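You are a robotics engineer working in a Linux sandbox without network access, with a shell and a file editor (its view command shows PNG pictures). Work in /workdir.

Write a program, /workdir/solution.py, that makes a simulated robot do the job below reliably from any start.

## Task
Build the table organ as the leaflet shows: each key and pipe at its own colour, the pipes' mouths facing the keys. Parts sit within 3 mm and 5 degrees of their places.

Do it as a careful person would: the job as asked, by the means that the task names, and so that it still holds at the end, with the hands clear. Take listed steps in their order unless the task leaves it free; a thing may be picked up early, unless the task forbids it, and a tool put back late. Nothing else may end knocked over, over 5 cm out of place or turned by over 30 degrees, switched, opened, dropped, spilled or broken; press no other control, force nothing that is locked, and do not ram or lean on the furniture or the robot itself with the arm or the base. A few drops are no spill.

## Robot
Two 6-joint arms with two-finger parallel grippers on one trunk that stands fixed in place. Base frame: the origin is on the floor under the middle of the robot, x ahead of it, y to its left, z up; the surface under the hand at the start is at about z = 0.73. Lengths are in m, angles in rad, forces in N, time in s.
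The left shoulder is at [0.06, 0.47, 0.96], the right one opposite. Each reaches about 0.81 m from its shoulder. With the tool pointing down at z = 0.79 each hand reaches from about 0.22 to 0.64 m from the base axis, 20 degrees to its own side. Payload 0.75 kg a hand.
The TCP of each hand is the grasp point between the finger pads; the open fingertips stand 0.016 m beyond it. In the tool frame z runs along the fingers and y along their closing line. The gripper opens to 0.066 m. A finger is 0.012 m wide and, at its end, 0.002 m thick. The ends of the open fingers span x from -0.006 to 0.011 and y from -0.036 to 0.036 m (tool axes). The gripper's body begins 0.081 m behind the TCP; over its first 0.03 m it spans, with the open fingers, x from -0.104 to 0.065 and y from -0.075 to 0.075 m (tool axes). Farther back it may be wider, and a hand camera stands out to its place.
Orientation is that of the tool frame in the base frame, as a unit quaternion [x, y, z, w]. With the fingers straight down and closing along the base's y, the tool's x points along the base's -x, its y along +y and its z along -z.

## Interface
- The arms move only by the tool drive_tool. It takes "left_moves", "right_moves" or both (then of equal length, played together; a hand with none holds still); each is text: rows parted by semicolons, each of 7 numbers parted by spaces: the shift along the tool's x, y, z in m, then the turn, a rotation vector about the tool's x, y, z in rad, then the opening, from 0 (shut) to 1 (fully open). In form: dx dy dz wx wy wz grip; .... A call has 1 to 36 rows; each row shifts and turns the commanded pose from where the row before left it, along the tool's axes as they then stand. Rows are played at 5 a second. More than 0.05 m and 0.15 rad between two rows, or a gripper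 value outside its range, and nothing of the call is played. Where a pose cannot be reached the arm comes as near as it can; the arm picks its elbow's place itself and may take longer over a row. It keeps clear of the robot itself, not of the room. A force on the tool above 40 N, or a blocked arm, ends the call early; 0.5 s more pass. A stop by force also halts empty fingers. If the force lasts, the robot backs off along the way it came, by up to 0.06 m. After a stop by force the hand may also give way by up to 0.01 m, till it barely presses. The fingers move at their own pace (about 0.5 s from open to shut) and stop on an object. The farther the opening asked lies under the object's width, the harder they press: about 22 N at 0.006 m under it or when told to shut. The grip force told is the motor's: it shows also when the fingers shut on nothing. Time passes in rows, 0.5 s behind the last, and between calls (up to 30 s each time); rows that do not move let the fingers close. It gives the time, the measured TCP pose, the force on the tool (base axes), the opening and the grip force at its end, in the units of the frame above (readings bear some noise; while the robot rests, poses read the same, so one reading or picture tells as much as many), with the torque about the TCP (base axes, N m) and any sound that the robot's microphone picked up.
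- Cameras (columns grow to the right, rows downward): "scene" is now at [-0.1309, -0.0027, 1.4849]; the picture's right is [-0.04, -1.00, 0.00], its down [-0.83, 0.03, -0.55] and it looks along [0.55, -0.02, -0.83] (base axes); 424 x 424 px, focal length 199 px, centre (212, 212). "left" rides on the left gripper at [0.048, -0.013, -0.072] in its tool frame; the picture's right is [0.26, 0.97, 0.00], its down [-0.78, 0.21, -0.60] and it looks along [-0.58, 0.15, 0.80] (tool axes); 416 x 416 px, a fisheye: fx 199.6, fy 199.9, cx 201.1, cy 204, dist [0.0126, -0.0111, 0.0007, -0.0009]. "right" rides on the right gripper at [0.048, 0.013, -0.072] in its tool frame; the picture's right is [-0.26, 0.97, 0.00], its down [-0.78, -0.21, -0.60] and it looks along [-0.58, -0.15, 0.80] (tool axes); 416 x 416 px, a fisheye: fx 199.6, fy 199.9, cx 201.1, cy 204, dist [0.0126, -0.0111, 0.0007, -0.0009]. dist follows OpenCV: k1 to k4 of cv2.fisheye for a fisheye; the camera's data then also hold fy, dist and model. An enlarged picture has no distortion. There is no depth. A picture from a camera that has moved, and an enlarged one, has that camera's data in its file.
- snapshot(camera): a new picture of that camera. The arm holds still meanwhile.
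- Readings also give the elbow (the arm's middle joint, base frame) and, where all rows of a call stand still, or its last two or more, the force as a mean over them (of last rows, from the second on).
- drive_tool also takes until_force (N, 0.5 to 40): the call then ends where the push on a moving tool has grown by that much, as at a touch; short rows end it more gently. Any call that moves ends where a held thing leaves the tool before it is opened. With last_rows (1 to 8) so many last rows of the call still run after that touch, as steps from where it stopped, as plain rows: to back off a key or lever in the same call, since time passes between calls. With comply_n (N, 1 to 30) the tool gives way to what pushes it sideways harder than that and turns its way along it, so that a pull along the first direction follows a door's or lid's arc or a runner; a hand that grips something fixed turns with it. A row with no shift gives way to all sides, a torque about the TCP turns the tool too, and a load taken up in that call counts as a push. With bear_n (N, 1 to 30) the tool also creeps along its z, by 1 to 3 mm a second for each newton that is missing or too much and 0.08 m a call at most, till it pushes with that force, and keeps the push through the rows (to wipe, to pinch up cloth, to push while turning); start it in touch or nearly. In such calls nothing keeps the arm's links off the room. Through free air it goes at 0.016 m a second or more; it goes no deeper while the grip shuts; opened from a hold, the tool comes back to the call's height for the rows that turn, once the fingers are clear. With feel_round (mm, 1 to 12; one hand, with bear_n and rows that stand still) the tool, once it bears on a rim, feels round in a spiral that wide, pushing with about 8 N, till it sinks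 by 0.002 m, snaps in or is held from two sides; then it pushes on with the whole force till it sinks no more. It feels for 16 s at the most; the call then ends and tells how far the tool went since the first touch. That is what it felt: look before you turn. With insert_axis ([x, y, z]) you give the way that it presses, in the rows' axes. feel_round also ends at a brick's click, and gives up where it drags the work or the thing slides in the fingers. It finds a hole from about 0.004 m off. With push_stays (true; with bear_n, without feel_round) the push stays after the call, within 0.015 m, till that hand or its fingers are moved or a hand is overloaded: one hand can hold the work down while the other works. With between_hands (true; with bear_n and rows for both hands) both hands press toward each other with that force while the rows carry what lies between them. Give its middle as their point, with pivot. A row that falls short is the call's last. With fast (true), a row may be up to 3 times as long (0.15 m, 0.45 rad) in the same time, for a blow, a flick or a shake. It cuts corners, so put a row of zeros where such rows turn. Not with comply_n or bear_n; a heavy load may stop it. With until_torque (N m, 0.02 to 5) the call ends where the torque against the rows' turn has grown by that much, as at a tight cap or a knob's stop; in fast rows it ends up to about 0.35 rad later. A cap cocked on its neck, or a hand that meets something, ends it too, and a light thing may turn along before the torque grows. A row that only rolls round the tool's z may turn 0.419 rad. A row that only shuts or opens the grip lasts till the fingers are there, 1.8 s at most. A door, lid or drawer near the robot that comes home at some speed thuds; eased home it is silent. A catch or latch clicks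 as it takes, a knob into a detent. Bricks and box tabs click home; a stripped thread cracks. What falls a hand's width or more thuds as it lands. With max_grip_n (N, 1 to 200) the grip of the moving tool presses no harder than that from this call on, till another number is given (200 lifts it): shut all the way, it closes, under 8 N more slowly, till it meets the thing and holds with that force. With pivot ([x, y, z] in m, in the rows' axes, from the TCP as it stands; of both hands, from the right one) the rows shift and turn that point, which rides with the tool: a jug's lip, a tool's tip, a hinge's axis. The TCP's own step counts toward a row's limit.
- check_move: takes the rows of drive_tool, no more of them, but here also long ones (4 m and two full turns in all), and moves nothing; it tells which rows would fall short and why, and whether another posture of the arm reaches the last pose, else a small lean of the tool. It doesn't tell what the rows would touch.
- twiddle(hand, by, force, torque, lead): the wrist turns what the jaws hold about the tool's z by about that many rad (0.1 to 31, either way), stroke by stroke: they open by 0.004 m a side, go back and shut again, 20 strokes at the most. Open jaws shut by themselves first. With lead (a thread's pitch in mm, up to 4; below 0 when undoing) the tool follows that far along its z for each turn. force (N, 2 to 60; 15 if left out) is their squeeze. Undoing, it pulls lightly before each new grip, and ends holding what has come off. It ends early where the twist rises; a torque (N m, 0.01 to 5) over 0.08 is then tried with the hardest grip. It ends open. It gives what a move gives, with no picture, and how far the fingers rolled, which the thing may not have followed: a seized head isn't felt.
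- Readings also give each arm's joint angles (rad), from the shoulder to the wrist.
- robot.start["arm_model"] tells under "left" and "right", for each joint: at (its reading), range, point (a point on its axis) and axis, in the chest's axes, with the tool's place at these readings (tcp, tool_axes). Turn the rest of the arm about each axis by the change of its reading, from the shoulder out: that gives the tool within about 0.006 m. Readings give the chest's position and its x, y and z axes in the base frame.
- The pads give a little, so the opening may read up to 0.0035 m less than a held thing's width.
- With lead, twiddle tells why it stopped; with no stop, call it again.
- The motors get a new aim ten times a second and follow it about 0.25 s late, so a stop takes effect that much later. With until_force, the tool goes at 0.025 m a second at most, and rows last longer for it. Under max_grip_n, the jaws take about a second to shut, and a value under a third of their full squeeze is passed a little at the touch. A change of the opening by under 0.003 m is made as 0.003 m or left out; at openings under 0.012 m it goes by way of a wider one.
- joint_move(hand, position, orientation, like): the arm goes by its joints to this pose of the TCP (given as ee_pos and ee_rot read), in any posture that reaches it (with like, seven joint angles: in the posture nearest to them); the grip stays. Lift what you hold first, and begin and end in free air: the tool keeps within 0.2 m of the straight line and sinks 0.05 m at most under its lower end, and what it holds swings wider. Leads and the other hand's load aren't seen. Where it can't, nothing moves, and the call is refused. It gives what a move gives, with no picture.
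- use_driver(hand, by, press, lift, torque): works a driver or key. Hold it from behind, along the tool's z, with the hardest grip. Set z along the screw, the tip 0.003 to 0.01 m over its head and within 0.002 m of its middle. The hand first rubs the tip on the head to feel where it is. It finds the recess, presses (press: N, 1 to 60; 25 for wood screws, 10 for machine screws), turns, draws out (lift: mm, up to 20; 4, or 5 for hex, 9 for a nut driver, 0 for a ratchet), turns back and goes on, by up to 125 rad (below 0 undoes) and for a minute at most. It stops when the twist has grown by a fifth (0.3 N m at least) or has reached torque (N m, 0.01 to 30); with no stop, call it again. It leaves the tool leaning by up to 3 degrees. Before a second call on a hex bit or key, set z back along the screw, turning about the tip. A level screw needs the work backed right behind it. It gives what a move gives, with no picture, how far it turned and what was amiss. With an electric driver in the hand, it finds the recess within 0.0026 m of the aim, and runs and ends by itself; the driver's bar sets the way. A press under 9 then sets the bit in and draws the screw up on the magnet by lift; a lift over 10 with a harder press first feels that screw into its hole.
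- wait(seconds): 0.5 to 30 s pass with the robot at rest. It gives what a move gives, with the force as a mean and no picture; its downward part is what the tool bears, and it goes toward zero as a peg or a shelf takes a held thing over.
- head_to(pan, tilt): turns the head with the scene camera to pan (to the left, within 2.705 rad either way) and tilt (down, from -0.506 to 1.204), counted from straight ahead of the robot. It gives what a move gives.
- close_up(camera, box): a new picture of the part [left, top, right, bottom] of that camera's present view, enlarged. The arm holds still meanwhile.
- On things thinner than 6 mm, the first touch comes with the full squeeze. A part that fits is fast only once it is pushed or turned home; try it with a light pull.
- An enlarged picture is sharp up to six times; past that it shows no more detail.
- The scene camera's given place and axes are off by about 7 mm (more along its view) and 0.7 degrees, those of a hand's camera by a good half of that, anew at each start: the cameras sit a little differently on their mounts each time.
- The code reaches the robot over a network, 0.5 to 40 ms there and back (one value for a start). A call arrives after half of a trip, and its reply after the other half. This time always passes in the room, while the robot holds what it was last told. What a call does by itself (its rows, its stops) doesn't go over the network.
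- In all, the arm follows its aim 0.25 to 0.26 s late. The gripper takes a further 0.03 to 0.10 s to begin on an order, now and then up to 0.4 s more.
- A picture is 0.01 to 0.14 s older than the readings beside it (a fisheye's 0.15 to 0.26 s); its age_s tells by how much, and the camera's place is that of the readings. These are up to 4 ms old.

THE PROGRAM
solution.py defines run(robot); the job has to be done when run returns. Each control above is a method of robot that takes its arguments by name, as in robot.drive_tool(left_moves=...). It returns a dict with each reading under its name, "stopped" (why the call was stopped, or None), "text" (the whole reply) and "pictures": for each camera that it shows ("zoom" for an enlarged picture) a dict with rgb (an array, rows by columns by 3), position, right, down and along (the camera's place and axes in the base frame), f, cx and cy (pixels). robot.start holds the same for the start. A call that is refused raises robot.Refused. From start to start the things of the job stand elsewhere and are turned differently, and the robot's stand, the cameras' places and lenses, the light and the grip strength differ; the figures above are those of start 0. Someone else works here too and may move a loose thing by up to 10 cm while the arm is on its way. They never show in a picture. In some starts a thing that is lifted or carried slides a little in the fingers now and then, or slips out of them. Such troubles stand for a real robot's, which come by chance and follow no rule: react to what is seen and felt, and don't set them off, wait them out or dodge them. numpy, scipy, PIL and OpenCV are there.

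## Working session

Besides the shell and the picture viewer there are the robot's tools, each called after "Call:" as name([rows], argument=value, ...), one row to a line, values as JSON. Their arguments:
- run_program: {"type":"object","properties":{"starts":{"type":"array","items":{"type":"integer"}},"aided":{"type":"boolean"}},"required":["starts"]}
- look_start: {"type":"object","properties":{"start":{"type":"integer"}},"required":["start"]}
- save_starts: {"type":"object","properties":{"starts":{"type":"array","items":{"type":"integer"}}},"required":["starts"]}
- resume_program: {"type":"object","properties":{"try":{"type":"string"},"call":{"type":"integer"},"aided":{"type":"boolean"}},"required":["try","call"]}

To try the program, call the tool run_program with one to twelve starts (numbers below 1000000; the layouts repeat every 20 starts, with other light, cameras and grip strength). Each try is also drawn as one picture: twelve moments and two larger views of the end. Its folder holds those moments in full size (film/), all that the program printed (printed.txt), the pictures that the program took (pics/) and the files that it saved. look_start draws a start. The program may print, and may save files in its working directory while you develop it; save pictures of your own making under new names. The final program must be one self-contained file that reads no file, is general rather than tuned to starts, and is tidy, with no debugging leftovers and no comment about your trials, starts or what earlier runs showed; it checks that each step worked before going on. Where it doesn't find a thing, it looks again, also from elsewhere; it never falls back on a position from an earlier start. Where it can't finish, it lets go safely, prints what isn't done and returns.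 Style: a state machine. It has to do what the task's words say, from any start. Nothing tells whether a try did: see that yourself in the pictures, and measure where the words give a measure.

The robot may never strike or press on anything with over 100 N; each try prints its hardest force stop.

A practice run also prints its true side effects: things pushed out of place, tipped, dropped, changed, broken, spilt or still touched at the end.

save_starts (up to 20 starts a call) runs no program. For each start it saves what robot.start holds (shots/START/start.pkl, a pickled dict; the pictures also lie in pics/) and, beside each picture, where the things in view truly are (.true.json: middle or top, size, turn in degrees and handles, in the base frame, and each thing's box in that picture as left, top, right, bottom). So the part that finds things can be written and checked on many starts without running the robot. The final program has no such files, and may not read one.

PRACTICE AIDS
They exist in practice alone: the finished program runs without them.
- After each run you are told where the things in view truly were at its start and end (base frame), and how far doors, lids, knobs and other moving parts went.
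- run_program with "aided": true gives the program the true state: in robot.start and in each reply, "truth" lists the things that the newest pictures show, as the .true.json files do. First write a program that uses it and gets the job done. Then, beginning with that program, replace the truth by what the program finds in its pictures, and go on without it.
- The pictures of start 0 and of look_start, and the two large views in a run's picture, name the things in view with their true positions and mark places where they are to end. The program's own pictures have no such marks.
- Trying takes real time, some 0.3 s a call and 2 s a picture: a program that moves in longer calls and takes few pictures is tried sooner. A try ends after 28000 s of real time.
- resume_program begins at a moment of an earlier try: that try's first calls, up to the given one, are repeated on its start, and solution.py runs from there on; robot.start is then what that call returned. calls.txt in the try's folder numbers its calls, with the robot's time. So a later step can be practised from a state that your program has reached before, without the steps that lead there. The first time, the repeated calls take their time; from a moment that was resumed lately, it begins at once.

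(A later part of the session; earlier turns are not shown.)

```bash
cd /workdir && ls && wc -l parts/* dev/* && cat build.sh && cat parts/00_head.py parts/10_geometry.py parts/15_build.py
```

```text
build.sh
dev
f1.py
lib.py
mont.py
parts
pics
runs
shots
solution.py
src
start0
t1.py
t2.py
t3.py
t4.py
t4b.py
t5.py
t6.py
t7.py
tmp
    9 parts/00_head.py
  173 parts/10_geometry.py
   88 parts/15_build.py
  171 parts/20_parts.py
   88 parts/25_things.py
  240 parts/30_vision.py
  167 parts/40_arm.py
  164 parts/50_scene.py
  216 parts/60_planning.py
  155 parts/70_skills.py
   62 dev/debug.py
   22 dev/job1.py
 1555 total
#!/bin/bash
# build.sh [extra files]
cd /workdir; python - "$@" <<'P'
import glob,sys
s='\n\n'.join(open(f).read().rstrip('\n')+'\n' for f in sorted(glob.glob('parts/*.py')))
for f in sys.argv[1:]: s+=open(f).read()
open('solution.py','w').write(s); compile(s,'solution.py','exec')
P
"""Builds the table organ in the leaflet's order: keys, key rail, pipe rack, tall pipes, short pipes.

The head camera finds the parts. The hand cameras measure each part against the fingers and against
the chest, so that the soft arms are steered by what is seen. The job runs as a state machine.
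"""
import cv2
import numpy as np
from scipy.optimize import least_squares
from scipy.spatial.transform import Rotation
# ---------------------------------------------------------------- poses

MM = 0.001
DEG = np.pi / 180
X, Y, Z = np.eye(3)


def Rx(a):
    c, s = np.cos(a), np.sin(a)
    return np.array([[1, 0, 0], [0, c, -s], [0, s, c]])


def Ry(a):
    c, s = np.cos(a), np.sin(a)
    return np.array([[c, 0, s], [0, 1, 0], [-s, 0, c]])


def Rz(a):
    c, s = np.cos(a), np.sin(a)
    return np.array([[c, -s, 0], [s, c, 0], [0, 0, 1]])


def pose(R=np.eye(3), p=(0, 0, 0)):
    T = np.eye(4)
    T[:3, :3], T[:3, 3] = R, p
    return T


def shift(x=0.0, y=0.0, z=0.0):
    return pose(p=(x, y, z))


def raised(T, height):
    return shift(z=height) @ T


def inv(T):
    return pose(T[:3, :3].T, -T[:3, :3].T @ T[:3, 3])


def apply(T, points):
    return np.asarray(points) @ T[:3, :3].T + T[:3, 3]


def skew(v):
    return np.array([[0, -v[2], v[1]], [v[2], 0, -v[0]], [-v[1], v[0], 0]])


def from_twist(xi):
    """The pose for a shift xi[:3] and a rotation vector xi[3:]."""
    return pose(cv2.Rodrigues(np.asarray(xi[3:], float))[0], xi[:3])


def to_twist(T):
    return np.r_[T[:3, 3], Rotation.from_matrix(T[:3, :3]).as_rotvec()]


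def adjoint(T):
    """Maps a small twist in T's own frame to the frame that T is given in."""
    A = np.zeros((6, 6))
    A[:3, :3] = A[3:, 3:] = T[:3, :3]
    A[:3, 3:] = skew(T[:3, 3]) @ T[:3, :3]
    return A


def spread(lengths, angles):
    """A pose covariance from standard deviations in mm and degrees."""
    return np.diag(np.r_[np.broadcast_to(lengths, 3) * MM, np.broadcast_to(angles, 3) * DEG] ** 2)


def carried(cov, T):
    """A pose covariance, expressed in the frame T instead of its own."""
    A = adjoint(inv(T))
    return A @ cov @ A.T


def widened(info, cov):
    """What is left of some information about a pose when noise with the spread cov is added."""
    return np.linalg.solve(np.eye(6) + info @ cov, info)


def yaw_of(T):
    return np.arctan2(T[1, 0], T[0, 0])


def tilt_of(T):
    return np.arccos(np.clip(T[2, 2], -1, 1))


def wrap(a):
    return (a + np.pi) % (2 * np.pi) - np.pi


def flat(x, y, z, yaw):
    return pose(Rz(yaw), (x, y, z))


def levelled(T, z):
    return flat(T[0, 3], T[1, 3], z, yaw_of(T))


def between(A, B, t):
    return A @ from_twist(t * to_twist(inv(A) @ B))


def apart(A, B):
    """Distance and angle between two poses."""
    xi = to_twist(inv(A) @ B)
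    return np.linalg.norm(xi[:3]), np.linalg.norm(xi[3:])


class Boxes:
    """A set of oriented boxes: poses of their middles and half sizes."""

    def __init__(self, poses=(), halves=()):
        self.T = np.array(poses, float).reshape(-1, 4, 4)
        self.half = np.array(halves, float).reshape(-1, 3)

    @staticmethod
    def of(*corners):
        lo, hi = np.array(corners, float).transpose(1, 0, 2)
        return Boxes([pose(p=c) for c in (lo + hi) / 2], np.abs(hi - lo) / 2)

    def __add__(self, other):
        return Boxes(np.concatenate([self.T, other.T]), np.concatenate([self.half, other.half]))

    def moved(self, T):
        return Boxes(T @ self.T, self.half)

    def grown(self, margin):
        return Boxes(self.T, self.half + margin)

    def local(self, points):
        return (points[None] - self.T[:, None, :3, 3]) @ self.T[:, :3, :3]

    def only(self, keep):
        return Boxes(self.T[keep], self.half[keep])

    def distances(self, point):
        return np.linalg.norm(np.maximum(np.abs(self.local(point[None])[:, 0]) - self.half, 0), axis=1)

    def clearance(self, points, limit=0.05):
        """The least distance from the points to the boxes (negative inside), up to limit."""
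        lo, hi = points.min(0), points.max(0)
        reach = np.einsum("nij,nj->ni", np.abs(self.T[:, :3, :3]), self.half) + limit
        close = self.only(((self.T[:, :3, 3] + reach > lo) & (self.T[:, :3, 3] - reach < hi)).all(1))
        if not len(close.T):
            return limit
        d = np.abs(close.local(points)) - close.half[:, None]
        deepest = d.max(2).min()
        if deepest <= 0 or deepest > limit:
            return min(deepest, limit)
        return min(limit, np.sqrt((np.maximum(d, 0) ** 2).sum(2).min()))

    def hide(self, points):
        """Which points the boxes hide from the origin."""
        if not len(self.T):
            return np.zeros(len(points), bool)
        eye = self.local(np.zeros((1, 3)))
        ray = self.local(points) - eye
        ray[np.abs(ray) < 1e-9] = 1e-9
        a, b = (-self.half[:, None] - eye) / ray, (self.half[:, None] - eye) / ray
        enter, leave = np.minimum(a, b).max(2), np.maximum(a, b).min(2)
        return ((enter < leave) & (enter < 1) & (leave > 0)).any(0)

    def surface(self, step):
        """Points on the boxes' faces."""
        out = []
        for T, half in zip(self.T, self.half):
            ticks = [np.linspace(-1, 1, int(np.ceil(2 * h / step)) + 1) for h in half]
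            grid = np.stack(np.meshgrid(*ticks), -1).reshape(-1, 3)
            out.append(apply(T, grid[np.abs(grid).max(1) > 0.999] * half))
        return np.vstack(out)
# ---------------------------------------------------------------- the robot's build

TABLE = 0.73
SIDES = {"left": -1.0, "right": 1.0}
JOINTS = [0, 1, 3, 4, 5, 6]
LOWEST = np.array([-1.2, -1.3, 0.52, -2.85, -1.65, -2.85])
HIGHEST = np.array([2.2, 1.14, 2.7, 2.85, 2.0, 2.85])
RESERVE = np.array([0.2, 0.055, 0.2, 0.15, 0.13, 0.15])
UPPER_ARM, FOREARM, HAND = np.array([0.06, 0, 0.3]), 0.3, 0.2
DOWN = np.diag([-1.0, 1.0, -1.0])
FULL_OPENING = 66 * MM
FINGERTIP = np.array([3.8, 0, 16]) * MM
CAMERA_MOUNTS = {
    "left": pose(Rotation.from_rotvec([-0.5437, -0.4184, 1.2642]).as_matrix(), np.array([48.3, -12.8, -72.5]) * MM),
    "right": pose(Rotation.from_rotvec([-0.4476, -0.5823, 1.7596]).as_matrix(), np.array([48.3, 12.8, -72.5]) * MM),
}
HAND_BODY = Boxes.of(*MM * np.array([
    [(-21, -75, -107), (21, 75, -81)], [(21, -32, -108), (65, 32, -81)], [(42, -22, -81), (58, 22, -73)],
    [(-50, -38, -145), (25, 38, -107)], [(-122, -25, -145), (-50, 25, -99)], [(-28, -38, -232), (28, 38, -145)]]))
HAND_POINTS = HAND_BODY.surface(0.024)
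LIMB_RADIUS = 0.042


def shoulder_of(side):
    return np.array([0.06, -0.47 * SIDES[side], 0.96])


def chain(side, q):
    """The elbow, the wrist and the tool's pose at the joint angles q."""
    s = SIDES[side]
    base = Rz(s * q[0])
    forearm = base @ Ry(q[1] + q[2])
    elbow = shoulder_of(side) + base @ Ry(q[1]) @ UPPER_ARM
    wrist = elbow + FOREARM * forearm[:, 2]
    R = forearm @ Rz(s * q[3]) @ Ry(q[4]) @ Rz(s * q[5])
    return elbow, wrist, pose(R, wrist + HAND * R[:, 2])


def tool_at(side, q):
    return chain(side, q)[2]


def postures(side, T):
    """Joint angles for the tool pose T with the elbow up, for both ways to turn the wrist."""
    s, upper = SIDES[side], np.linalg.norm(UPPER_ARM)
    w = T[:3, 3] - HAND * T[:3, 2] - shoulder_of(side)
    span = np.sqrt(w @ w)
    if not 0.05 < span < upper + FOREARM:
        return []
    heading, slope = np.arctan2(w[1], w[0]), np.arccos(w[2] / span)
    lift = slope - np.arccos((upper ** 2 + span ** 2 - FOREARM ** 2) / (2 * upper * span))
    lift -= np.arctan2(UPPER_ARM[0], UPPER_ARM[2])
    reach = slope + np.arccos((FOREARM ** 2 + span ** 2 - upper ** 2) / (2 * FOREARM * span))
    M = (Rz(heading) @ Ry(reach)).T @ T[:3, :3]
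    bend = np.arccos(min(max(M[2, 2], -1), 1))
    return [np.array([s * heading, lift, reach - lift, s * np.arctan2(g * M[1, 2], g * M[0, 2]), g * bend,
                      s * np.arctan2(g * M[2, 1], -g * M[2, 0])]) for g in (1, -1)]


def finger_section(depth):
    """A finger's extent in x and, from its tip's inner face, in y, at a depth behind the tip (mm)."""
    return max(-1.5 - 0.38 * depth, -30), 9 + 0.22 * depth + 9 * (depth > 50), 0.09 * depth, min(2.8 + 0.41 * depth, 27)


FINGER_DEPTHS = np.array([0, 4, 8, 13, 18, 24, 31, 40, 50, 60, 72, 84, 97])


def finger_points(opening):
    """Points on the surface of both fingers, in the tool frame."""
    return np.vstack([(FINGER_SURFACE + Y * opening / 2) * (1, side, 1) for side in (-1, 1)])


def finger_boxes(opening):
    ends = FINGER_SLICES + Y * opening / 2
    return Boxes.of(*ends, *ends * (1, -1, 1))


def finger_model():
    points, slices = [], []
    for near, far in zip(FINGER_DEPTHS, FINGER_DEPTHS[1:]):
        x0, x1, y0, y1 = finger_section(near)
        points += [(x, y, 16 - near) for x in (x0, (x0 + x1) / 2, x1) for y in (y0, y1)]
        x0, x1, y0, y1 = finger_section((near + far) / 2)
        slices.append([(x0, y0, 16 - far), (x1, y1, 16 - near)])
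    return np.array(points) * MM, np.array(slices) * MM


FINGER_SURFACE, FINGER_SLICES = finger_model()
```

```bash
cd /workdir && cat parts/20_parts.py parts/25_things.py
```

```text
# ---------------------------------------------------------------- the parts

PIXEL_ORIGIN = 0.5
FISHEYE_RIM = 1.02
EDGE_STEP = 1.0 * MM
EDGE_NOISE = 0.6

# Colour in percent of the table's white; its range in the two colour ratios, in shade and in glare.
VIVID = (0.13, 0.18, 0.55, 0.25)
PAINTS = {
    "red": ((85, 29, 27), VIVID), "orange": ((103, 57, 24), VIVID), "yellow": ((99, 86, 26), VIVID),
    "green": ((38, 74, 34), VIVID), "teal": ((22, 66, 68), (0.2, 0.16, 0.55, 0.25)),
    "blue": ((26, 43, 83), VIVID), "purple": ((55, 34, 75), VIVID), "pink": ((100, 62, 80), VIVID),
    "ivory": ((108, 106, 102), (0.06, 0.08, 0.25, 0.25)),
    "teak": ((66, 42, 30), (0.14, 0.18, 0.45, 0.3)),
    "pine": ((90, 76, 51), (0.08, 0.12, 0.5, 0.3)),
    "oak": ((68, 53, 37), (0.07, 0.1, 0.35, 0.2)),
    "grey": ((85, 85, 85), (0.06, 0.1, 0.4, 0.12)),
    "black": ((22, 22, 23), (0.1, 0.12, 1.0, 0.5)),
    "hole": ((24, 13, 7), (0.5, 0.6, 1.5, 0.6)),
    "dark": ((22, 21, 20), (1.5, 1.5, 1.5, 0.6)),
    "bore": ((48, 39, 23), (0.15, 0.25, 0.9, 0.35)),
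}
PAINT = {name: i for i, name in enumerate(PAINTS)}
BLACK = PAINT["black"]
COLOURS = list(PAINTS)[:8]


class Shape:
    """A part's solid boxes and its edges, each with the two faces that meet in it. Built in mm."""

    def __init__(self):
        self.rows, self.boxes = [], Boxes()

    def edge(self, a, b, faces, smooth=False):
        """faces: for each side its normal, its direction away from the edge, and its paint."""
        a, b = np.array(a) * MM, np.array(b) * MM
        length = np.linalg.norm(b - a)
        for rank, s in enumerate(np.arange(1.2 * MM, length - 1.1 * MM, EDGE_STEP)):
            self.rows.append((a + (b - a) * s / length, (b - a) / length, rank, faces, smooth))

    def solid(self, lo, hi):
        self.boxes += Boxes.of((np.array(lo) * MM, np.array(hi) * MM))

    def block(self, lo, hi, paint, omit=(), **face_paints):
        """A box with its edges; omit names faces (as "+z") whose edges don't show."""
        self.solid(lo, hi)
        ends = np.array([lo, hi], float)
        for k in range(3):
            i, j = (k + 1) % 3, (k + 2) % 3
            for si, sj in ((0, 0), (0, 1), (1, 0), (1, 1)):
                names = ["-+"[si] + "xyz"[i], "-+"[sj] + "xyz"[j]]
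                if set(names) & set(omit):
                    continue
                a, b = ends.copy()
                a[i] = b[i] = ends[si, i]
                a[j] = b[j] = ends[sj, j]
                ni, nj = np.eye(3)[i] * (2 * si - 1), np.eye(3)[j] * (2 * sj - 1)
                paints = [face_paints.get(FACE_NAMES[n], paint) for n in names]
                self.edge(a, b, ((ni, -nj, paints[0]), (nj, -ni, paints[1])))

    def seam(self, a, b, normal, toward, paint, other):
        """The border between two paints on one face; paint lies toward the given direction."""
        self.edge(a, b, ((normal, toward, paint), (normal, -toward, other)))

    def patch(self, centre, u, v, paint, ground):
        """A rectangle with the half sides u and v on a face whose normal is u x v."""
        centre, u, v = np.array([centre, u, v], float)
        normal = np.cross(u, v) / np.linalg.norm(np.cross(u, v))
        for out, side in ((u, v), (-u, v), (v, u), (-v, u)):
            self.seam(centre + out - side, centre + out + side, normal, -out / np.linalg.norm(out), paint, ground)

    def ring(self, centre, diameter, paint, ground, through=False):
        """A round hole in an upper face. What shows through an open one is unknown."""
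        count = max(12, int(np.pi * diameter * MM / EDGE_STEP))
        for rank in range(count):
            out = Rz(2 * np.pi * rank / count) @ X
            inside = (-Z, -out, paint) if through else (Z, -out, paint)
            point = (np.array(centre) + out * diameter / 2) * MM
            self.rows.append((point, np.cross(Z, out), rank, ((Z, out, ground), inside), False))

    def rod(self, diameter, bottom, top, paint):
        """A round rod along z, which shows only by its outline."""
        for a in np.arange(12) * 30 * DEG:
            out, n1, n2 = (Rz(a + d) @ X for d in (0, -15 * DEG, 15 * DEG))
            faces = ((n1, np.cross(n1, Z), paint), (n2, np.cross(Z, n2), paint))
            self.edge(out * diameter / 2 + bottom * Z, out * diameter / 2 + top * Z, faces, smooth=True)

    def done(self):
        self.points, self.tangents, self.ranks, self.smooth = (np.array([r[k] for r in self.rows]) for k in (0, 1, 2, 4))
        self.normals, self.inward = (np.array([[f[k] for f in r[3]] for r in self.rows]) for k in range(2))
        self.paints = np.array([[PAINT[f[2]] for f in r[3]] for r in self.rows])
        return self


FACE_NAMES = {"-x": "left", "+x": "right", "-y": "front", "+y": "back", "-z": "under", "+z": "top"}
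NOTE_X = (np.arange(8) - 3.5) * 36
SEMITONES = np.array([0, 2, 4, 5, 7, 9, 11, 12])
PIPE_HEIGHTS = 54 + 156 * 2 ** (-SEMITONES / 12)
PIPE_WIDTHS = 26 - 5 * SEMITONES / 12
CHEST_HEIGHT = 64
KEY_Y, RAIL_Y, RACK_Y, SLOT_X = -40, -8, 56, 158


def chest_shape():
    """The origin is the middle of the top; the keys lie toward -y and red toward -x."""
    s = Shape()
    s.block((-175, -85, -10), (175, 85, 0), "teak", omit=("-z",))
    s.block((-174, -84, -32), (174, 84, -10), "teak", omit=("-z", "+z"))
    s.block((-174, -84, -CHEST_HEIGHT), (174, 84, -54), "teak", omit=("+z",))
    s.solid((-170, -80, -54), (170, 80, -32))
    for x, colour in zip(NOTE_X, COLOURS):
        s.ring((x, RACK_Y, 0), 10.6, "hole", "teak")
        for side in (-1, 1):
            s.seam((x + 13 * side, -84.2, -31), (x + 13 * side, -84.2, -15), -Y, -side * X, colour, "teak")
    for x in (-SLOT_X, SLOT_X):
        for y in (RAIL_Y, RACK_Y):
            s.patch((x, y, 0), 6.4 * X, 16.4 * Y, "hole", "teak")
    return s.done()


def key_shape(colour):
    """The origin is the middle of the underside; the ivory lies toward -y."""
    s = Shape()
    s.block((-10, -44, 0), (10, 44, 15), colour, omit=("+z",))
    s.block((-10, -44, 15), (10, -9.5, 16), "ivory", omit=("-z", "+y"), left=colour, right=colour, front=colour)
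    s.seam((-10, -9.5, 15.7), (10, -9.5, 15.7), Z, -Y, "ivory", colour)
    for side in (-1, 1):
        s.edge((10 * side, -9.5, 15), (10 * side, 44, 15), ((Z, -side * X, colour), (side * X, -Z, colour)))
    s.edge((-10, 44, 15), (10, 44, 15), ((Z, -Y, colour), (Y, -Z, colour)))
    for y in (2, 32):
        s.ring((0, y, 15), 5.3, "dark", colour)
    return s.done()


def bridge_shape(paint, legs, height, hole=0, rounding=0.0):
    """The rail or the rack: a bar along x on two feet. The origin lies midway between their soles."""
    s = Shape()
    s.block(np.array([-164, -16, legs]) + rounding, np.array([164, 16, height]) - rounding, paint)
    for x in (-SLOT_X, SLOT_X):
        s.block((x - 6, -16, 0.5), (x + 6, 16, legs), "teak", omit=("+z",))
    for x in NOTE_X if hole else ():
        s.ring((x, 0, height), hole, paint, paint, through=True)
    return s.done()


def pipe_shape(colour, width, height):
    """The origin is the tip of the foot; the mouth faces -y."""
    s, w = Shape(), width / 2
    s.block((-w, -w, 46), (w, w, height), "pine")
    s.block((-w + 0.3, -w - 3, 47), (w - 0.3, -w, 65), colour, omit=("+y",))
    s.patch((0, 0, height), (w - 3) * X, (w - 3) * Y, "bore", "pine")
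    for z, toward in ((height - 18, Z), (height - 4, -Z)):
        s.seam((-w, -w, z), (w, -w, z), -Y, toward, colour, "pine")
    s.rod(14.8, 18, 46, "teak")
    s.rod(10, 1.5, 10.5, "teak")
    s.solid((-3.4, -3.4, 0), (3.4, 3.4, 18))
    s.solid((-5, -5, 18), (5, 5, 46))
    return s.done()


def finger_outline(opening):
    """The fingers' straight edges that their own camera sees, in the tool frame."""
    s, facing = Shape(), np.array([0.6, 0, -0.8])
    for side in (-1, 1):
        tip, corner, root, outer, flank = (
            np.array([(8.75, 0, 16.2), (-0.95, 0, 16.2), (-24.13, 6.47, -48), (8.6, 2.85, 16.2), (14.94, 15.19, -14)])
            + Y * opening / MM / 2) * (1, side, 1)
        for a, b, inward in ((tip, corner, side * Y), (corner, root, side * Y), (outer, flank, -side * Y - Z)):
            s.edge(a, b, ((facing, inward, "black"), (-facing, inward, "black")))
    return s.done()
class Grasp:
    """A tool pose in a part's frame, the part's width between the fingers, and how awkward the hold is."""

    def __init__(self, T, width, cost=0.0):
        self.T, self.width, self.cost = T, width, cost


def grasps_on(spots, axis, width, approach, tilts, leans=(0,)):
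    """Grasps with the fingertips at the spots (mm, with a cost) that close along an axis, or lean off it."""
    found = []
    for spot, cost in spots:
        for tilt in tilts:
            for lean in leans:
                turn = Rotation.from_rotvec(np.cross(axis, approach) * lean * DEG) * Rotation.from_rotvec(axis * tilt * DEG)
                for y, z in (turn.apply([axis, approach]), turn.apply([-axis, approach])):
                    R = np.column_stack([np.cross(y, z), y, z])
                    T = pose(R, np.array(spot) * MM - R @ FINGERTIP)
                    found.append(Grasp(T, width * MM, cost + (tilt / 70) ** 2 + abs(lean) / 8))
    return found


class Rest:
    """A way to rest, and the patch of paint (at mark, in mm) by which the thing is then found."""

    def __init__(self, R, height, paint, mark, axis=None, length=0):
        self.T, self.paint, self.mark = pose(R, Z * height * MM), paint, np.array(mark) * MM
        self.axis, self.length = axis, length * MM


class Thing:
    """Something on the table. T is its pose in the base frame, or None while that isn't known."""

    def __init__(self, name, shape, rests=()):
        self.name, self.shape, self.rests, self.T = name, shape, rests, None
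        self.surface = shape.boxes.surface(0.015)

    def boxes(self):
        return Boxes() if self.T is None else self.shape.boxes.moved(self.T)


class Part(Thing):
    """A thing with a place (home, in the chest's frame), which it enters straight down over depth."""

    def __init__(self, kind, name, shape, rests, home, depth, feet, grasps):
        super().__init__(name, shape, rests)
        self.kind, self.depth, self.feet, self.grasps = kind, depth * MM, np.array(feet) * MM, grasps
        self.homes = [flat(*np.array(home) * MM, yaw) for yaw in ((0, np.pi) if kind == "bridge" else (0,))]
        self.seat = None


def make_chest():
    return Thing("chest", chest_shape(), [Rest(np.eye(3), CHEST_HEIGHT, "teak", (0, 0, -8), X, 360)])


def make_stand():
    s = Shape()
    s.solid((-112, -60, 0), (112, 60, 40))
    return Thing("pipe stand", s)


def make_key(i):
    colour, tilts = COLOURS[i], (0, -12, 12, -24, 24, -34, 34, -44, 44)
    grasps = grasps_on([((0, y, 5.5), abs(y) / 200) for y in (-32, -14, 10, 32)], X, 20, -Z, tilts, (0, -12, 12))
    rests = [Rest(np.eye(3), 0, colour, (0, y, 11), Y, length) for y, length in ((17, 55), (8, 80))]
    return Part("key", colour + " key", key_shape(colour), rests, (NOTE_X[i], KEY_Y, 0), 14, [(0, 2, 0), (0, 32, 0)], grasps)


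def make_bridge(name, paint, legs, height, y, **finish):
    tilts = (0, -15, 15, -30, 30, -42, 42, -52, 52)
    grasps = grasps_on([((x, 0, height - 7), (x / 80) ** 2) for x in (0, -36, 36, -72, 72)], Y, 32, -Z, tilts, (0, -12, 12))
    rests = [Rest(np.eye(3), 0, paint, (0, 0, height - 2), X, 328)]
    return Part("bridge", name, bridge_shape(paint, legs, height, **finish), rests, (0, y, -10), 10, [-SLOT_X * X, SLOT_X * X], grasps)


def make_pipe(i):
    colour, width, height = COLOURS[i], PIPE_WIDTHS[i], PIPE_HEIGHTS[i]
    tilts = (0, -20, 20, -35, 35, -50, 50, -65, 65, -80, 80)
    spots = [((0, 0, height - d), d / 200) for d in (15, 35, 60)]
    grasps = grasps_on(spots, X, width, -Z, tilts) + grasps_on(spots, Y, width, -Z, tilts)
    rests = [Rest(np.eye(3), 6, colour, (0, -width / 2, height - 11), None, width)]
    return Part("pipe", colour + " pipe", pipe_shape(colour, width, height), rests, (NOTE_X[i], RACK_Y, -10), 40, [(0, 0, 0), (0, 0, 30)], grasps)


def make_parts():
    """All parts, in the leaflet's order."""
    rail = make_bridge("key rail", "black", 27, 37, RAIL_Y, rounding=0.45)
    rack = make_bridge("pipe rack", "pine", 32, 40, RACK_Y, hole=15.8)
    return [make_key(i) for i in range(8)] + [rail, rack] + [make_pipe(i) for i in range(8)]
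```

```bash
cd /workdir && cat parts/30_vision.py
```

```text
# ---------------------------------------------------------------- seeing

def tone(rgb):
    """Two log colour ratios and the log brightness of white-balanced colours."""
    r, g, b = np.moveaxis(np.log(np.asarray(rgb, np.float32) + 0.03), -1, 0)
    return np.stack([r - g, b - (r + g) / 2, (r + g + b) / 3], -1)


PAINT_TONE = tone(np.array([p[0] for p in PAINTS.values()]) / 100)
PAINT_RANGE = np.array([p[1] for p in PAINTS.values()], np.float32)


def likeness(tones, paint, palest=0.6):
    """How well tones agree with a paint (0 to 1). Shade and some paleness are forgiven."""
    u, v, light = np.moveaxis(tones, -1, 0)
    u0, v0, light0 = np.moveaxis(PAINT_TONE[paint], -1, 0)
    du, dv, shade, glare = np.moveaxis(PAINT_RANGE[paint], -1, 0)
    strength = np.clip((u * u0 + v * v0) / (u0 * u0 + v0 * v0 + 1e-6), palest, 1)
    bright = (light - light0) / np.where(light < light0, shade, glare)
    return np.exp(-0.5 * (((u - strength * u0) / du) ** 2 + ((v - strength * v0) / dv) ** 2 + bright ** 2))


def paint_table():
    """For each colour, in steps of 1/32 of white, the paint that it is most like, or -1."""
    tones = tone(np.moveaxis(np.indices((40, 40, 40)), 0, -1) / 32 + 1 / 64)
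    scores = np.array([likeness(tones, p, palest=0.85) for p in range(PAINT["hole"])])
    return np.where(scores.max(0) > 0.15, scores.argmax(0), -1).astype(np.int8)


PAINT_TABLE = paint_table()
BOX_EDGES = np.array([np.roll((a, b, c), k) for k in range(3) for a in (-1, 1) for b in (-1, 1) for c in np.linspace(-1, 1, 9)])


def white_of(rgb):
    """The colour of the lit table and walls in a picture."""
    p = np.asarray(rgb)[::3, ::3].reshape(-1, 3).astype(float)
    top = p.max(1)
    p = p[(top - p.min(1) < 0.25 * top) & (top > 0.5 * np.percentile(top, 95))]
    lo, hi = np.percentile(p.sum(1), [55, 90])
    return np.median(p[(p.sum(1) >= lo) & (p.sum(1) <= hi)], 0)


class View:
    """A white-balanced picture with its lens, and the camera's pose T with its spread cov."""

    def __init__(self, picture, white):
        self.image = cv2.GaussianBlur((np.asarray(picture["rgb"]) / white).astype(np.float32), (0, 0), 0.6)
        self.tones = tone(self.image)
        self.labels = PAINT_TABLE[tuple(np.moveaxis(np.minimum(self.image * 32, 39).astype(int), -1, 0))]
        self.focal = np.array([picture["f"], picture.get("fy", picture["f"])], float)
        self.centre = np.array([picture["cx"], picture["cy"]], float) - PIXEL_ORIGIN
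        self.dist = picture.get("dist")
        axes = np.array([picture["right"], picture["down"], picture["along"]]).T
        self.T = self.read = pose(Rotation.from_matrix(axes).as_matrix(), picture["position"])
        self.cov = spread(8, 0.7)

    def project(self, c):
        if self.dist is None:
            return self.centre + self.focal * c[..., :2] / np.maximum(c[..., 2:], 1e-4)
        r = np.hypot(c[..., 0], c[..., 1]) + 1e-12
        t = np.minimum(np.arctan2(r, c[..., 2]), 1.7)
        t2, k = t * t, self.dist
        scale = t * (1 + t2 * (k[0] + t2 * (k[1] + t2 * (k[2] + t2 * k[3])))) / r
        return self.centre + self.focal * c[..., :2] * scale[..., None]

    def on_level(self, uv, z):
        """Where the rays of pixels meet the level z."""
        ray = (np.asarray(uv) - self.centre) / self.focal
        if self.dist is not None:
            angle = np.minimum(np.linalg.norm(ray, axis=-1, keepdims=True) + 1e-9, 1.4)
            ray = ray * np.tan(angle) / angle
        ray = ray @ self.T[:3, :2].T + self.T[:3, 2]
        return self.T[:3, 3] + ray * (z - self.T[2, 3]) / np.minimum(ray[..., 2:], -0.02)

    def behind(self, boxes):
        """The pixels that boxes (in the base frame) take up."""
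        mask = np.zeros(self.labels.shape, np.uint8)
        for T, half in zip(inv(self.T) @ boxes.T, boxes.half):
            points = apply(T, BOX_EDGES * half)
            points = points[points[:, 2] > 0.15 * np.linalg.norm(points, axis=1)]
            if len(points):
                cv2.fillConvexPoly(mask, cv2.convexHull(self.project(points).round().astype(np.int32)), 1)
        return mask > 0

    def blobs(self, paint, least=12):
        """The pixels of each patch of a paint."""
        mask = cv2.morphologyEx((self.labels == PAINT[paint]).astype(np.uint8), cv2.MORPH_OPEN, np.ones((3, 3)))
        _, index, stats, _ = cv2.connectedComponentsWithStats(mask)
        return [np.argwhere(index[y:y + h, x:x + w] == k)[:, ::-1] + (x, y)
                for k, (x, y, w, h, area) in enumerate(stats) if k and area >= least]

    def covers(self, uv, border=4):
        h, w = self.image.shape[:2]
        ok = (uv[..., 0] > border) & (uv[..., 0] < w - border) & (uv[..., 1] > border) & (uv[..., 1] < h - border)
        if self.dist is not None:
            ok &= np.linalg.norm((uv - self.centre) / self.focal, axis=-1) < FISHEYE_RIM
        return ok

    def sample(self, layer, uv):
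        """Interpolated values of a layer at pixels uv (rows by columns by 2)."""
        return cv2.remap(layer, np.ascontiguousarray(uv, np.float32), None, cv2.INTER_LINEAR,
                         borderMode=cv2.BORDER_REPLICATE)


class Outline:
    """The edge points of a shape that a camera sees when the shape is at T in its frame."""

    def __init__(self, view, shape, T, cover, spacing=3.0):
        eye = inv(T)[:3, 3] - shape.points
        eye /= np.linalg.norm(eye, axis=1, keepdims=True)
        facing = np.einsum("nsk,nk->ns", shape.normals, eye)
        c = apply(T, shape.points)
        uv = view.project(c)
        along = view.project(c + 1e-4 * shape.tangents @ T[:3, :3].T) - uv
        pixels = np.linalg.norm(along, axis=1) / 1e-4 * EDGE_STEP
        every = np.maximum(1, np.round(spacing / np.maximum(pixels, 1e-3)))
        keep = (facing.max(1) > 0.15) & view.covers(uv) & (shape.ranks % every == 0) & (c[:, 2] > 0.01)
        keep = np.flatnonzero(keep & ~(shape.smooth & (facing.min(1) > 0.08)))
        outside = shape.points[keep] + 0.4 * MM * (shape.normals[keep].sum(1) + eye[keep])
        keep = keep[~(shape.boxes.moved(T) + cover).hide(apply(T, outside))]
        main = (facing[keep, 1] > facing[keep, 0]).astype(int)
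        self.index = keep
        self.points, self.uv = shape.points[keep], uv[keep]
        self.inner = shape.paints[keep, main]
        self.outer = np.where(facing[keep, 1 - main] > 0.08, shape.paints[keep, 1 - main], -1)
        self.grazing = np.abs(facing[keep, 1 - main] - 0.07) < 0.06
        normal = along[keep, ::-1] * [1, -1]
        normal /= np.linalg.norm(normal, axis=1, keepdims=True) + 1e-12
        into = view.project(c[keep] + 1e-4 * shape.inward[keep, main] @ T[:3, :3].T) - self.uv
        self.normal = normal * -np.sign((normal * into).sum(1))[:, None]

    def agreement(self, inner, outer):
        """How much the tones on the two sides (points along the last axis but one) look like the edge."""
        known = self.outer >= 0
        step = inner - outer
        size = (step ** 2).sum(-1)
        expected = PAINT_TONE[self.inner] - PAINT_TONE[self.outer]
        right_way = ~known | (self.inner == self.outer) | ((step * expected).sum(-1) > 0)
        beyond = np.where(known, likeness(outer, self.outer), 1 - 0.7 * likeness(outer, self.inner))
        return np.sqrt(likeness(inner, self.inner) * beyond) * right_way * size / (size + 0.02)


class Fit:
    """A shape's pose in a camera's frame, with the information and support that the picture gives."""

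    def __init__(self, T, info, stiffness, found, seen):
        self.T, self.info, self.cov, self.found = T, info, np.linalg.inv(info + stiffness), found
        self.share = found / max(seen, 1)


def rough_score(view, shape, T, cover):
    """How much of a shape's outline at T has the right paint just inside it and another outside."""
    line = Outline(view, shape, T, cover, spacing=4.0)
    if len(line.points) < 8:
        return 0.0
    limit = np.array(view.labels.shape[::-1]) - 1
    inner, outer = (view.labels[tuple(np.clip(line.uv + s * line.normal, 0, limit).round().astype(int).T[::-1])] for s in (-3, 5))
    return np.mean((inner == line.inner) * np.where((outer != line.inner) | (line.outer == line.inner), 1.0, 0.4))


def search(view, shape, T, cov, cover, rng):
    """The pose within the spread cov around T whose edges agree best with the picture's colours."""
    root = np.linalg.cholesky(cov + 1e-14 * np.eye(6))
    best, scale = np.zeros((1, 6)), 1.25
    for count, reach in ((1500, 4.0), (500, 3.0), (400, 2.5), (300, 2.0), (200, 2.0)):
        line = Outline(view, shape, T @ from_twist(root @ best[0]), cover, spacing=6.0)
        if len(line.points) < 8:
            break
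        trials = best[rng.integers(len(best), size=count)] + scale * rng.standard_normal((count, 6))
        trials[:len(best)] = best
        xi = trials @ root.T
        turns = T[:3, :3] @ Rotation.from_rotvec(xi[:, 3:]).as_matrix()
        uv = view.project(line.points @ turns.transpose(0, 2, 1) + apply(T, xi[:, :3])[:, None])
        inner, outer = (view.sample(view.tones, uv + s * reach * line.normal) for s in (-1, 1))
        useful = line.inner != line.outer
        score = (line.agreement(inner, outer) * view.covers(uv, 0)) @ useful / max(useful.sum(), 1)
        best = trials[np.argsort(0.002 * (trials ** 2).sum(1) - score)[:12]]
        scale *= 0.42
    return T @ from_twist(root @ best[0])


def edge_offsets(view, line, reach):
    """For each outline point: how far along its normal the picture's edge is, and how sure that is."""
    steps = np.arange(-np.ceil(reach) - 2.5, np.ceil(reach) + 2.51, 0.5)
    uv = line.uv + steps[:, None, None] * line.normal
    side = line.normal[:, ::-1] * [1, -1]
    profile = sum(view.sample(view.image, uv + s * side) for s in (-1, 0, 1)) / 3
    tones = tone(profile)
    slope = np.linalg.norm(profile[6:-2] - profile[2:-6], axis=-1)
    before, here, after = slope[:-2], slope[1:-1], slope[2:]
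    peak = (here >= before) & (here > after) & (here > 0.02)
    offset = steps[5:-5, None] + 0.25 * (before - after) / np.minimum(before - 2 * here + after, -1e-9)
    quality = line.agreement(tones[1:-9], tones[9:-1]) * peak
    pick = (quality * np.exp(-np.minimum(offset / reach, 9) ** 2)).argmax(0)
    n = np.arange(len(pick))
    shaded = (likeness(tones[len(steps) // 2 - 4], BLACK) > 0.4) & (line.inner != BLACK)
    return offset[pick, n], quality[pick, n], shaded


def edge_jacobian(view, line, T):
    """How far each outline point moves along its normal for a small twist of the shape."""
    c = apply(T, line.points)
    uv = view.project(c)
    pull = np.stack([((view.project(c + 1e-6 * a) - uv) * line.normal).sum(1) for a in T[:3, :3].T], 1) / 1e-6
    return np.hstack([pull, np.cross(line.points, pull)])


def refine(view, shape, T, prior, cov, cover, reaches=(4.0, 2.5, 1.5, 1.2)):
    """Draws a shape's outline onto the picture's edges, held to the pose prior by the spread cov."""
    stiffness = np.linalg.inv(cov + 1e-14 * np.eye(6))
    fit = Fit(T, np.zeros((6, 6)), stiffness, 0, 0)
    for reach in reaches:
        line = Outline(view, shape, T, cover)
        if len(line.points) < 8:
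            break
        offset, quality, shaded = edge_offsets(view, line, reach)
        J = edge_jacobian(view, line, T)
        weight = np.clip(2 * quality - 0.2, 0, 1) * np.where(line.grazing, 0.2, 1) / EDGE_NOISE ** 2
        offset = np.where(weight > 0, offset, 0)
        away, xi = to_twist(inv(prior) @ T), np.zeros(6)
        for width in np.geomspace(reach, max(0.3 * reach, 0.45), 5):
            w = weight / (1 + ((offset - J @ xi) / width) ** 2) ** 2
            info = J.T @ (J * w[:, None])
            xi = np.linalg.solve(info + stiffness, J.T @ (w * offset) - stiffness @ away)
        T = T @ from_twist(xi)
        counts = (line.inner != line.outer) & ~shaded
        agree = (quality > 0.2) & (np.abs(offset - J @ xi) < 1.0)
        fit = Fit(T, info, stiffness, int((agree & counts).sum()), int(counts.sum()))
    return fit


def locate(view, shape, T, cov, cover, tries=2):
    """Finds a shape that is expected at T (camera frame) within the spread cov."""
    fits = [refine(view, shape, T, T, cov, cover)]
    rng = np.random.default_rng(0)
    for _ in range(tries):
        if max(f.share for f in fits) > 0.8:
            break
        fits.append(refine(view, shape, search(view, shape, T, cov, cover, rng), T, cov, cover))
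    return max(fits, key=lambda f: f.found * f.share)
```

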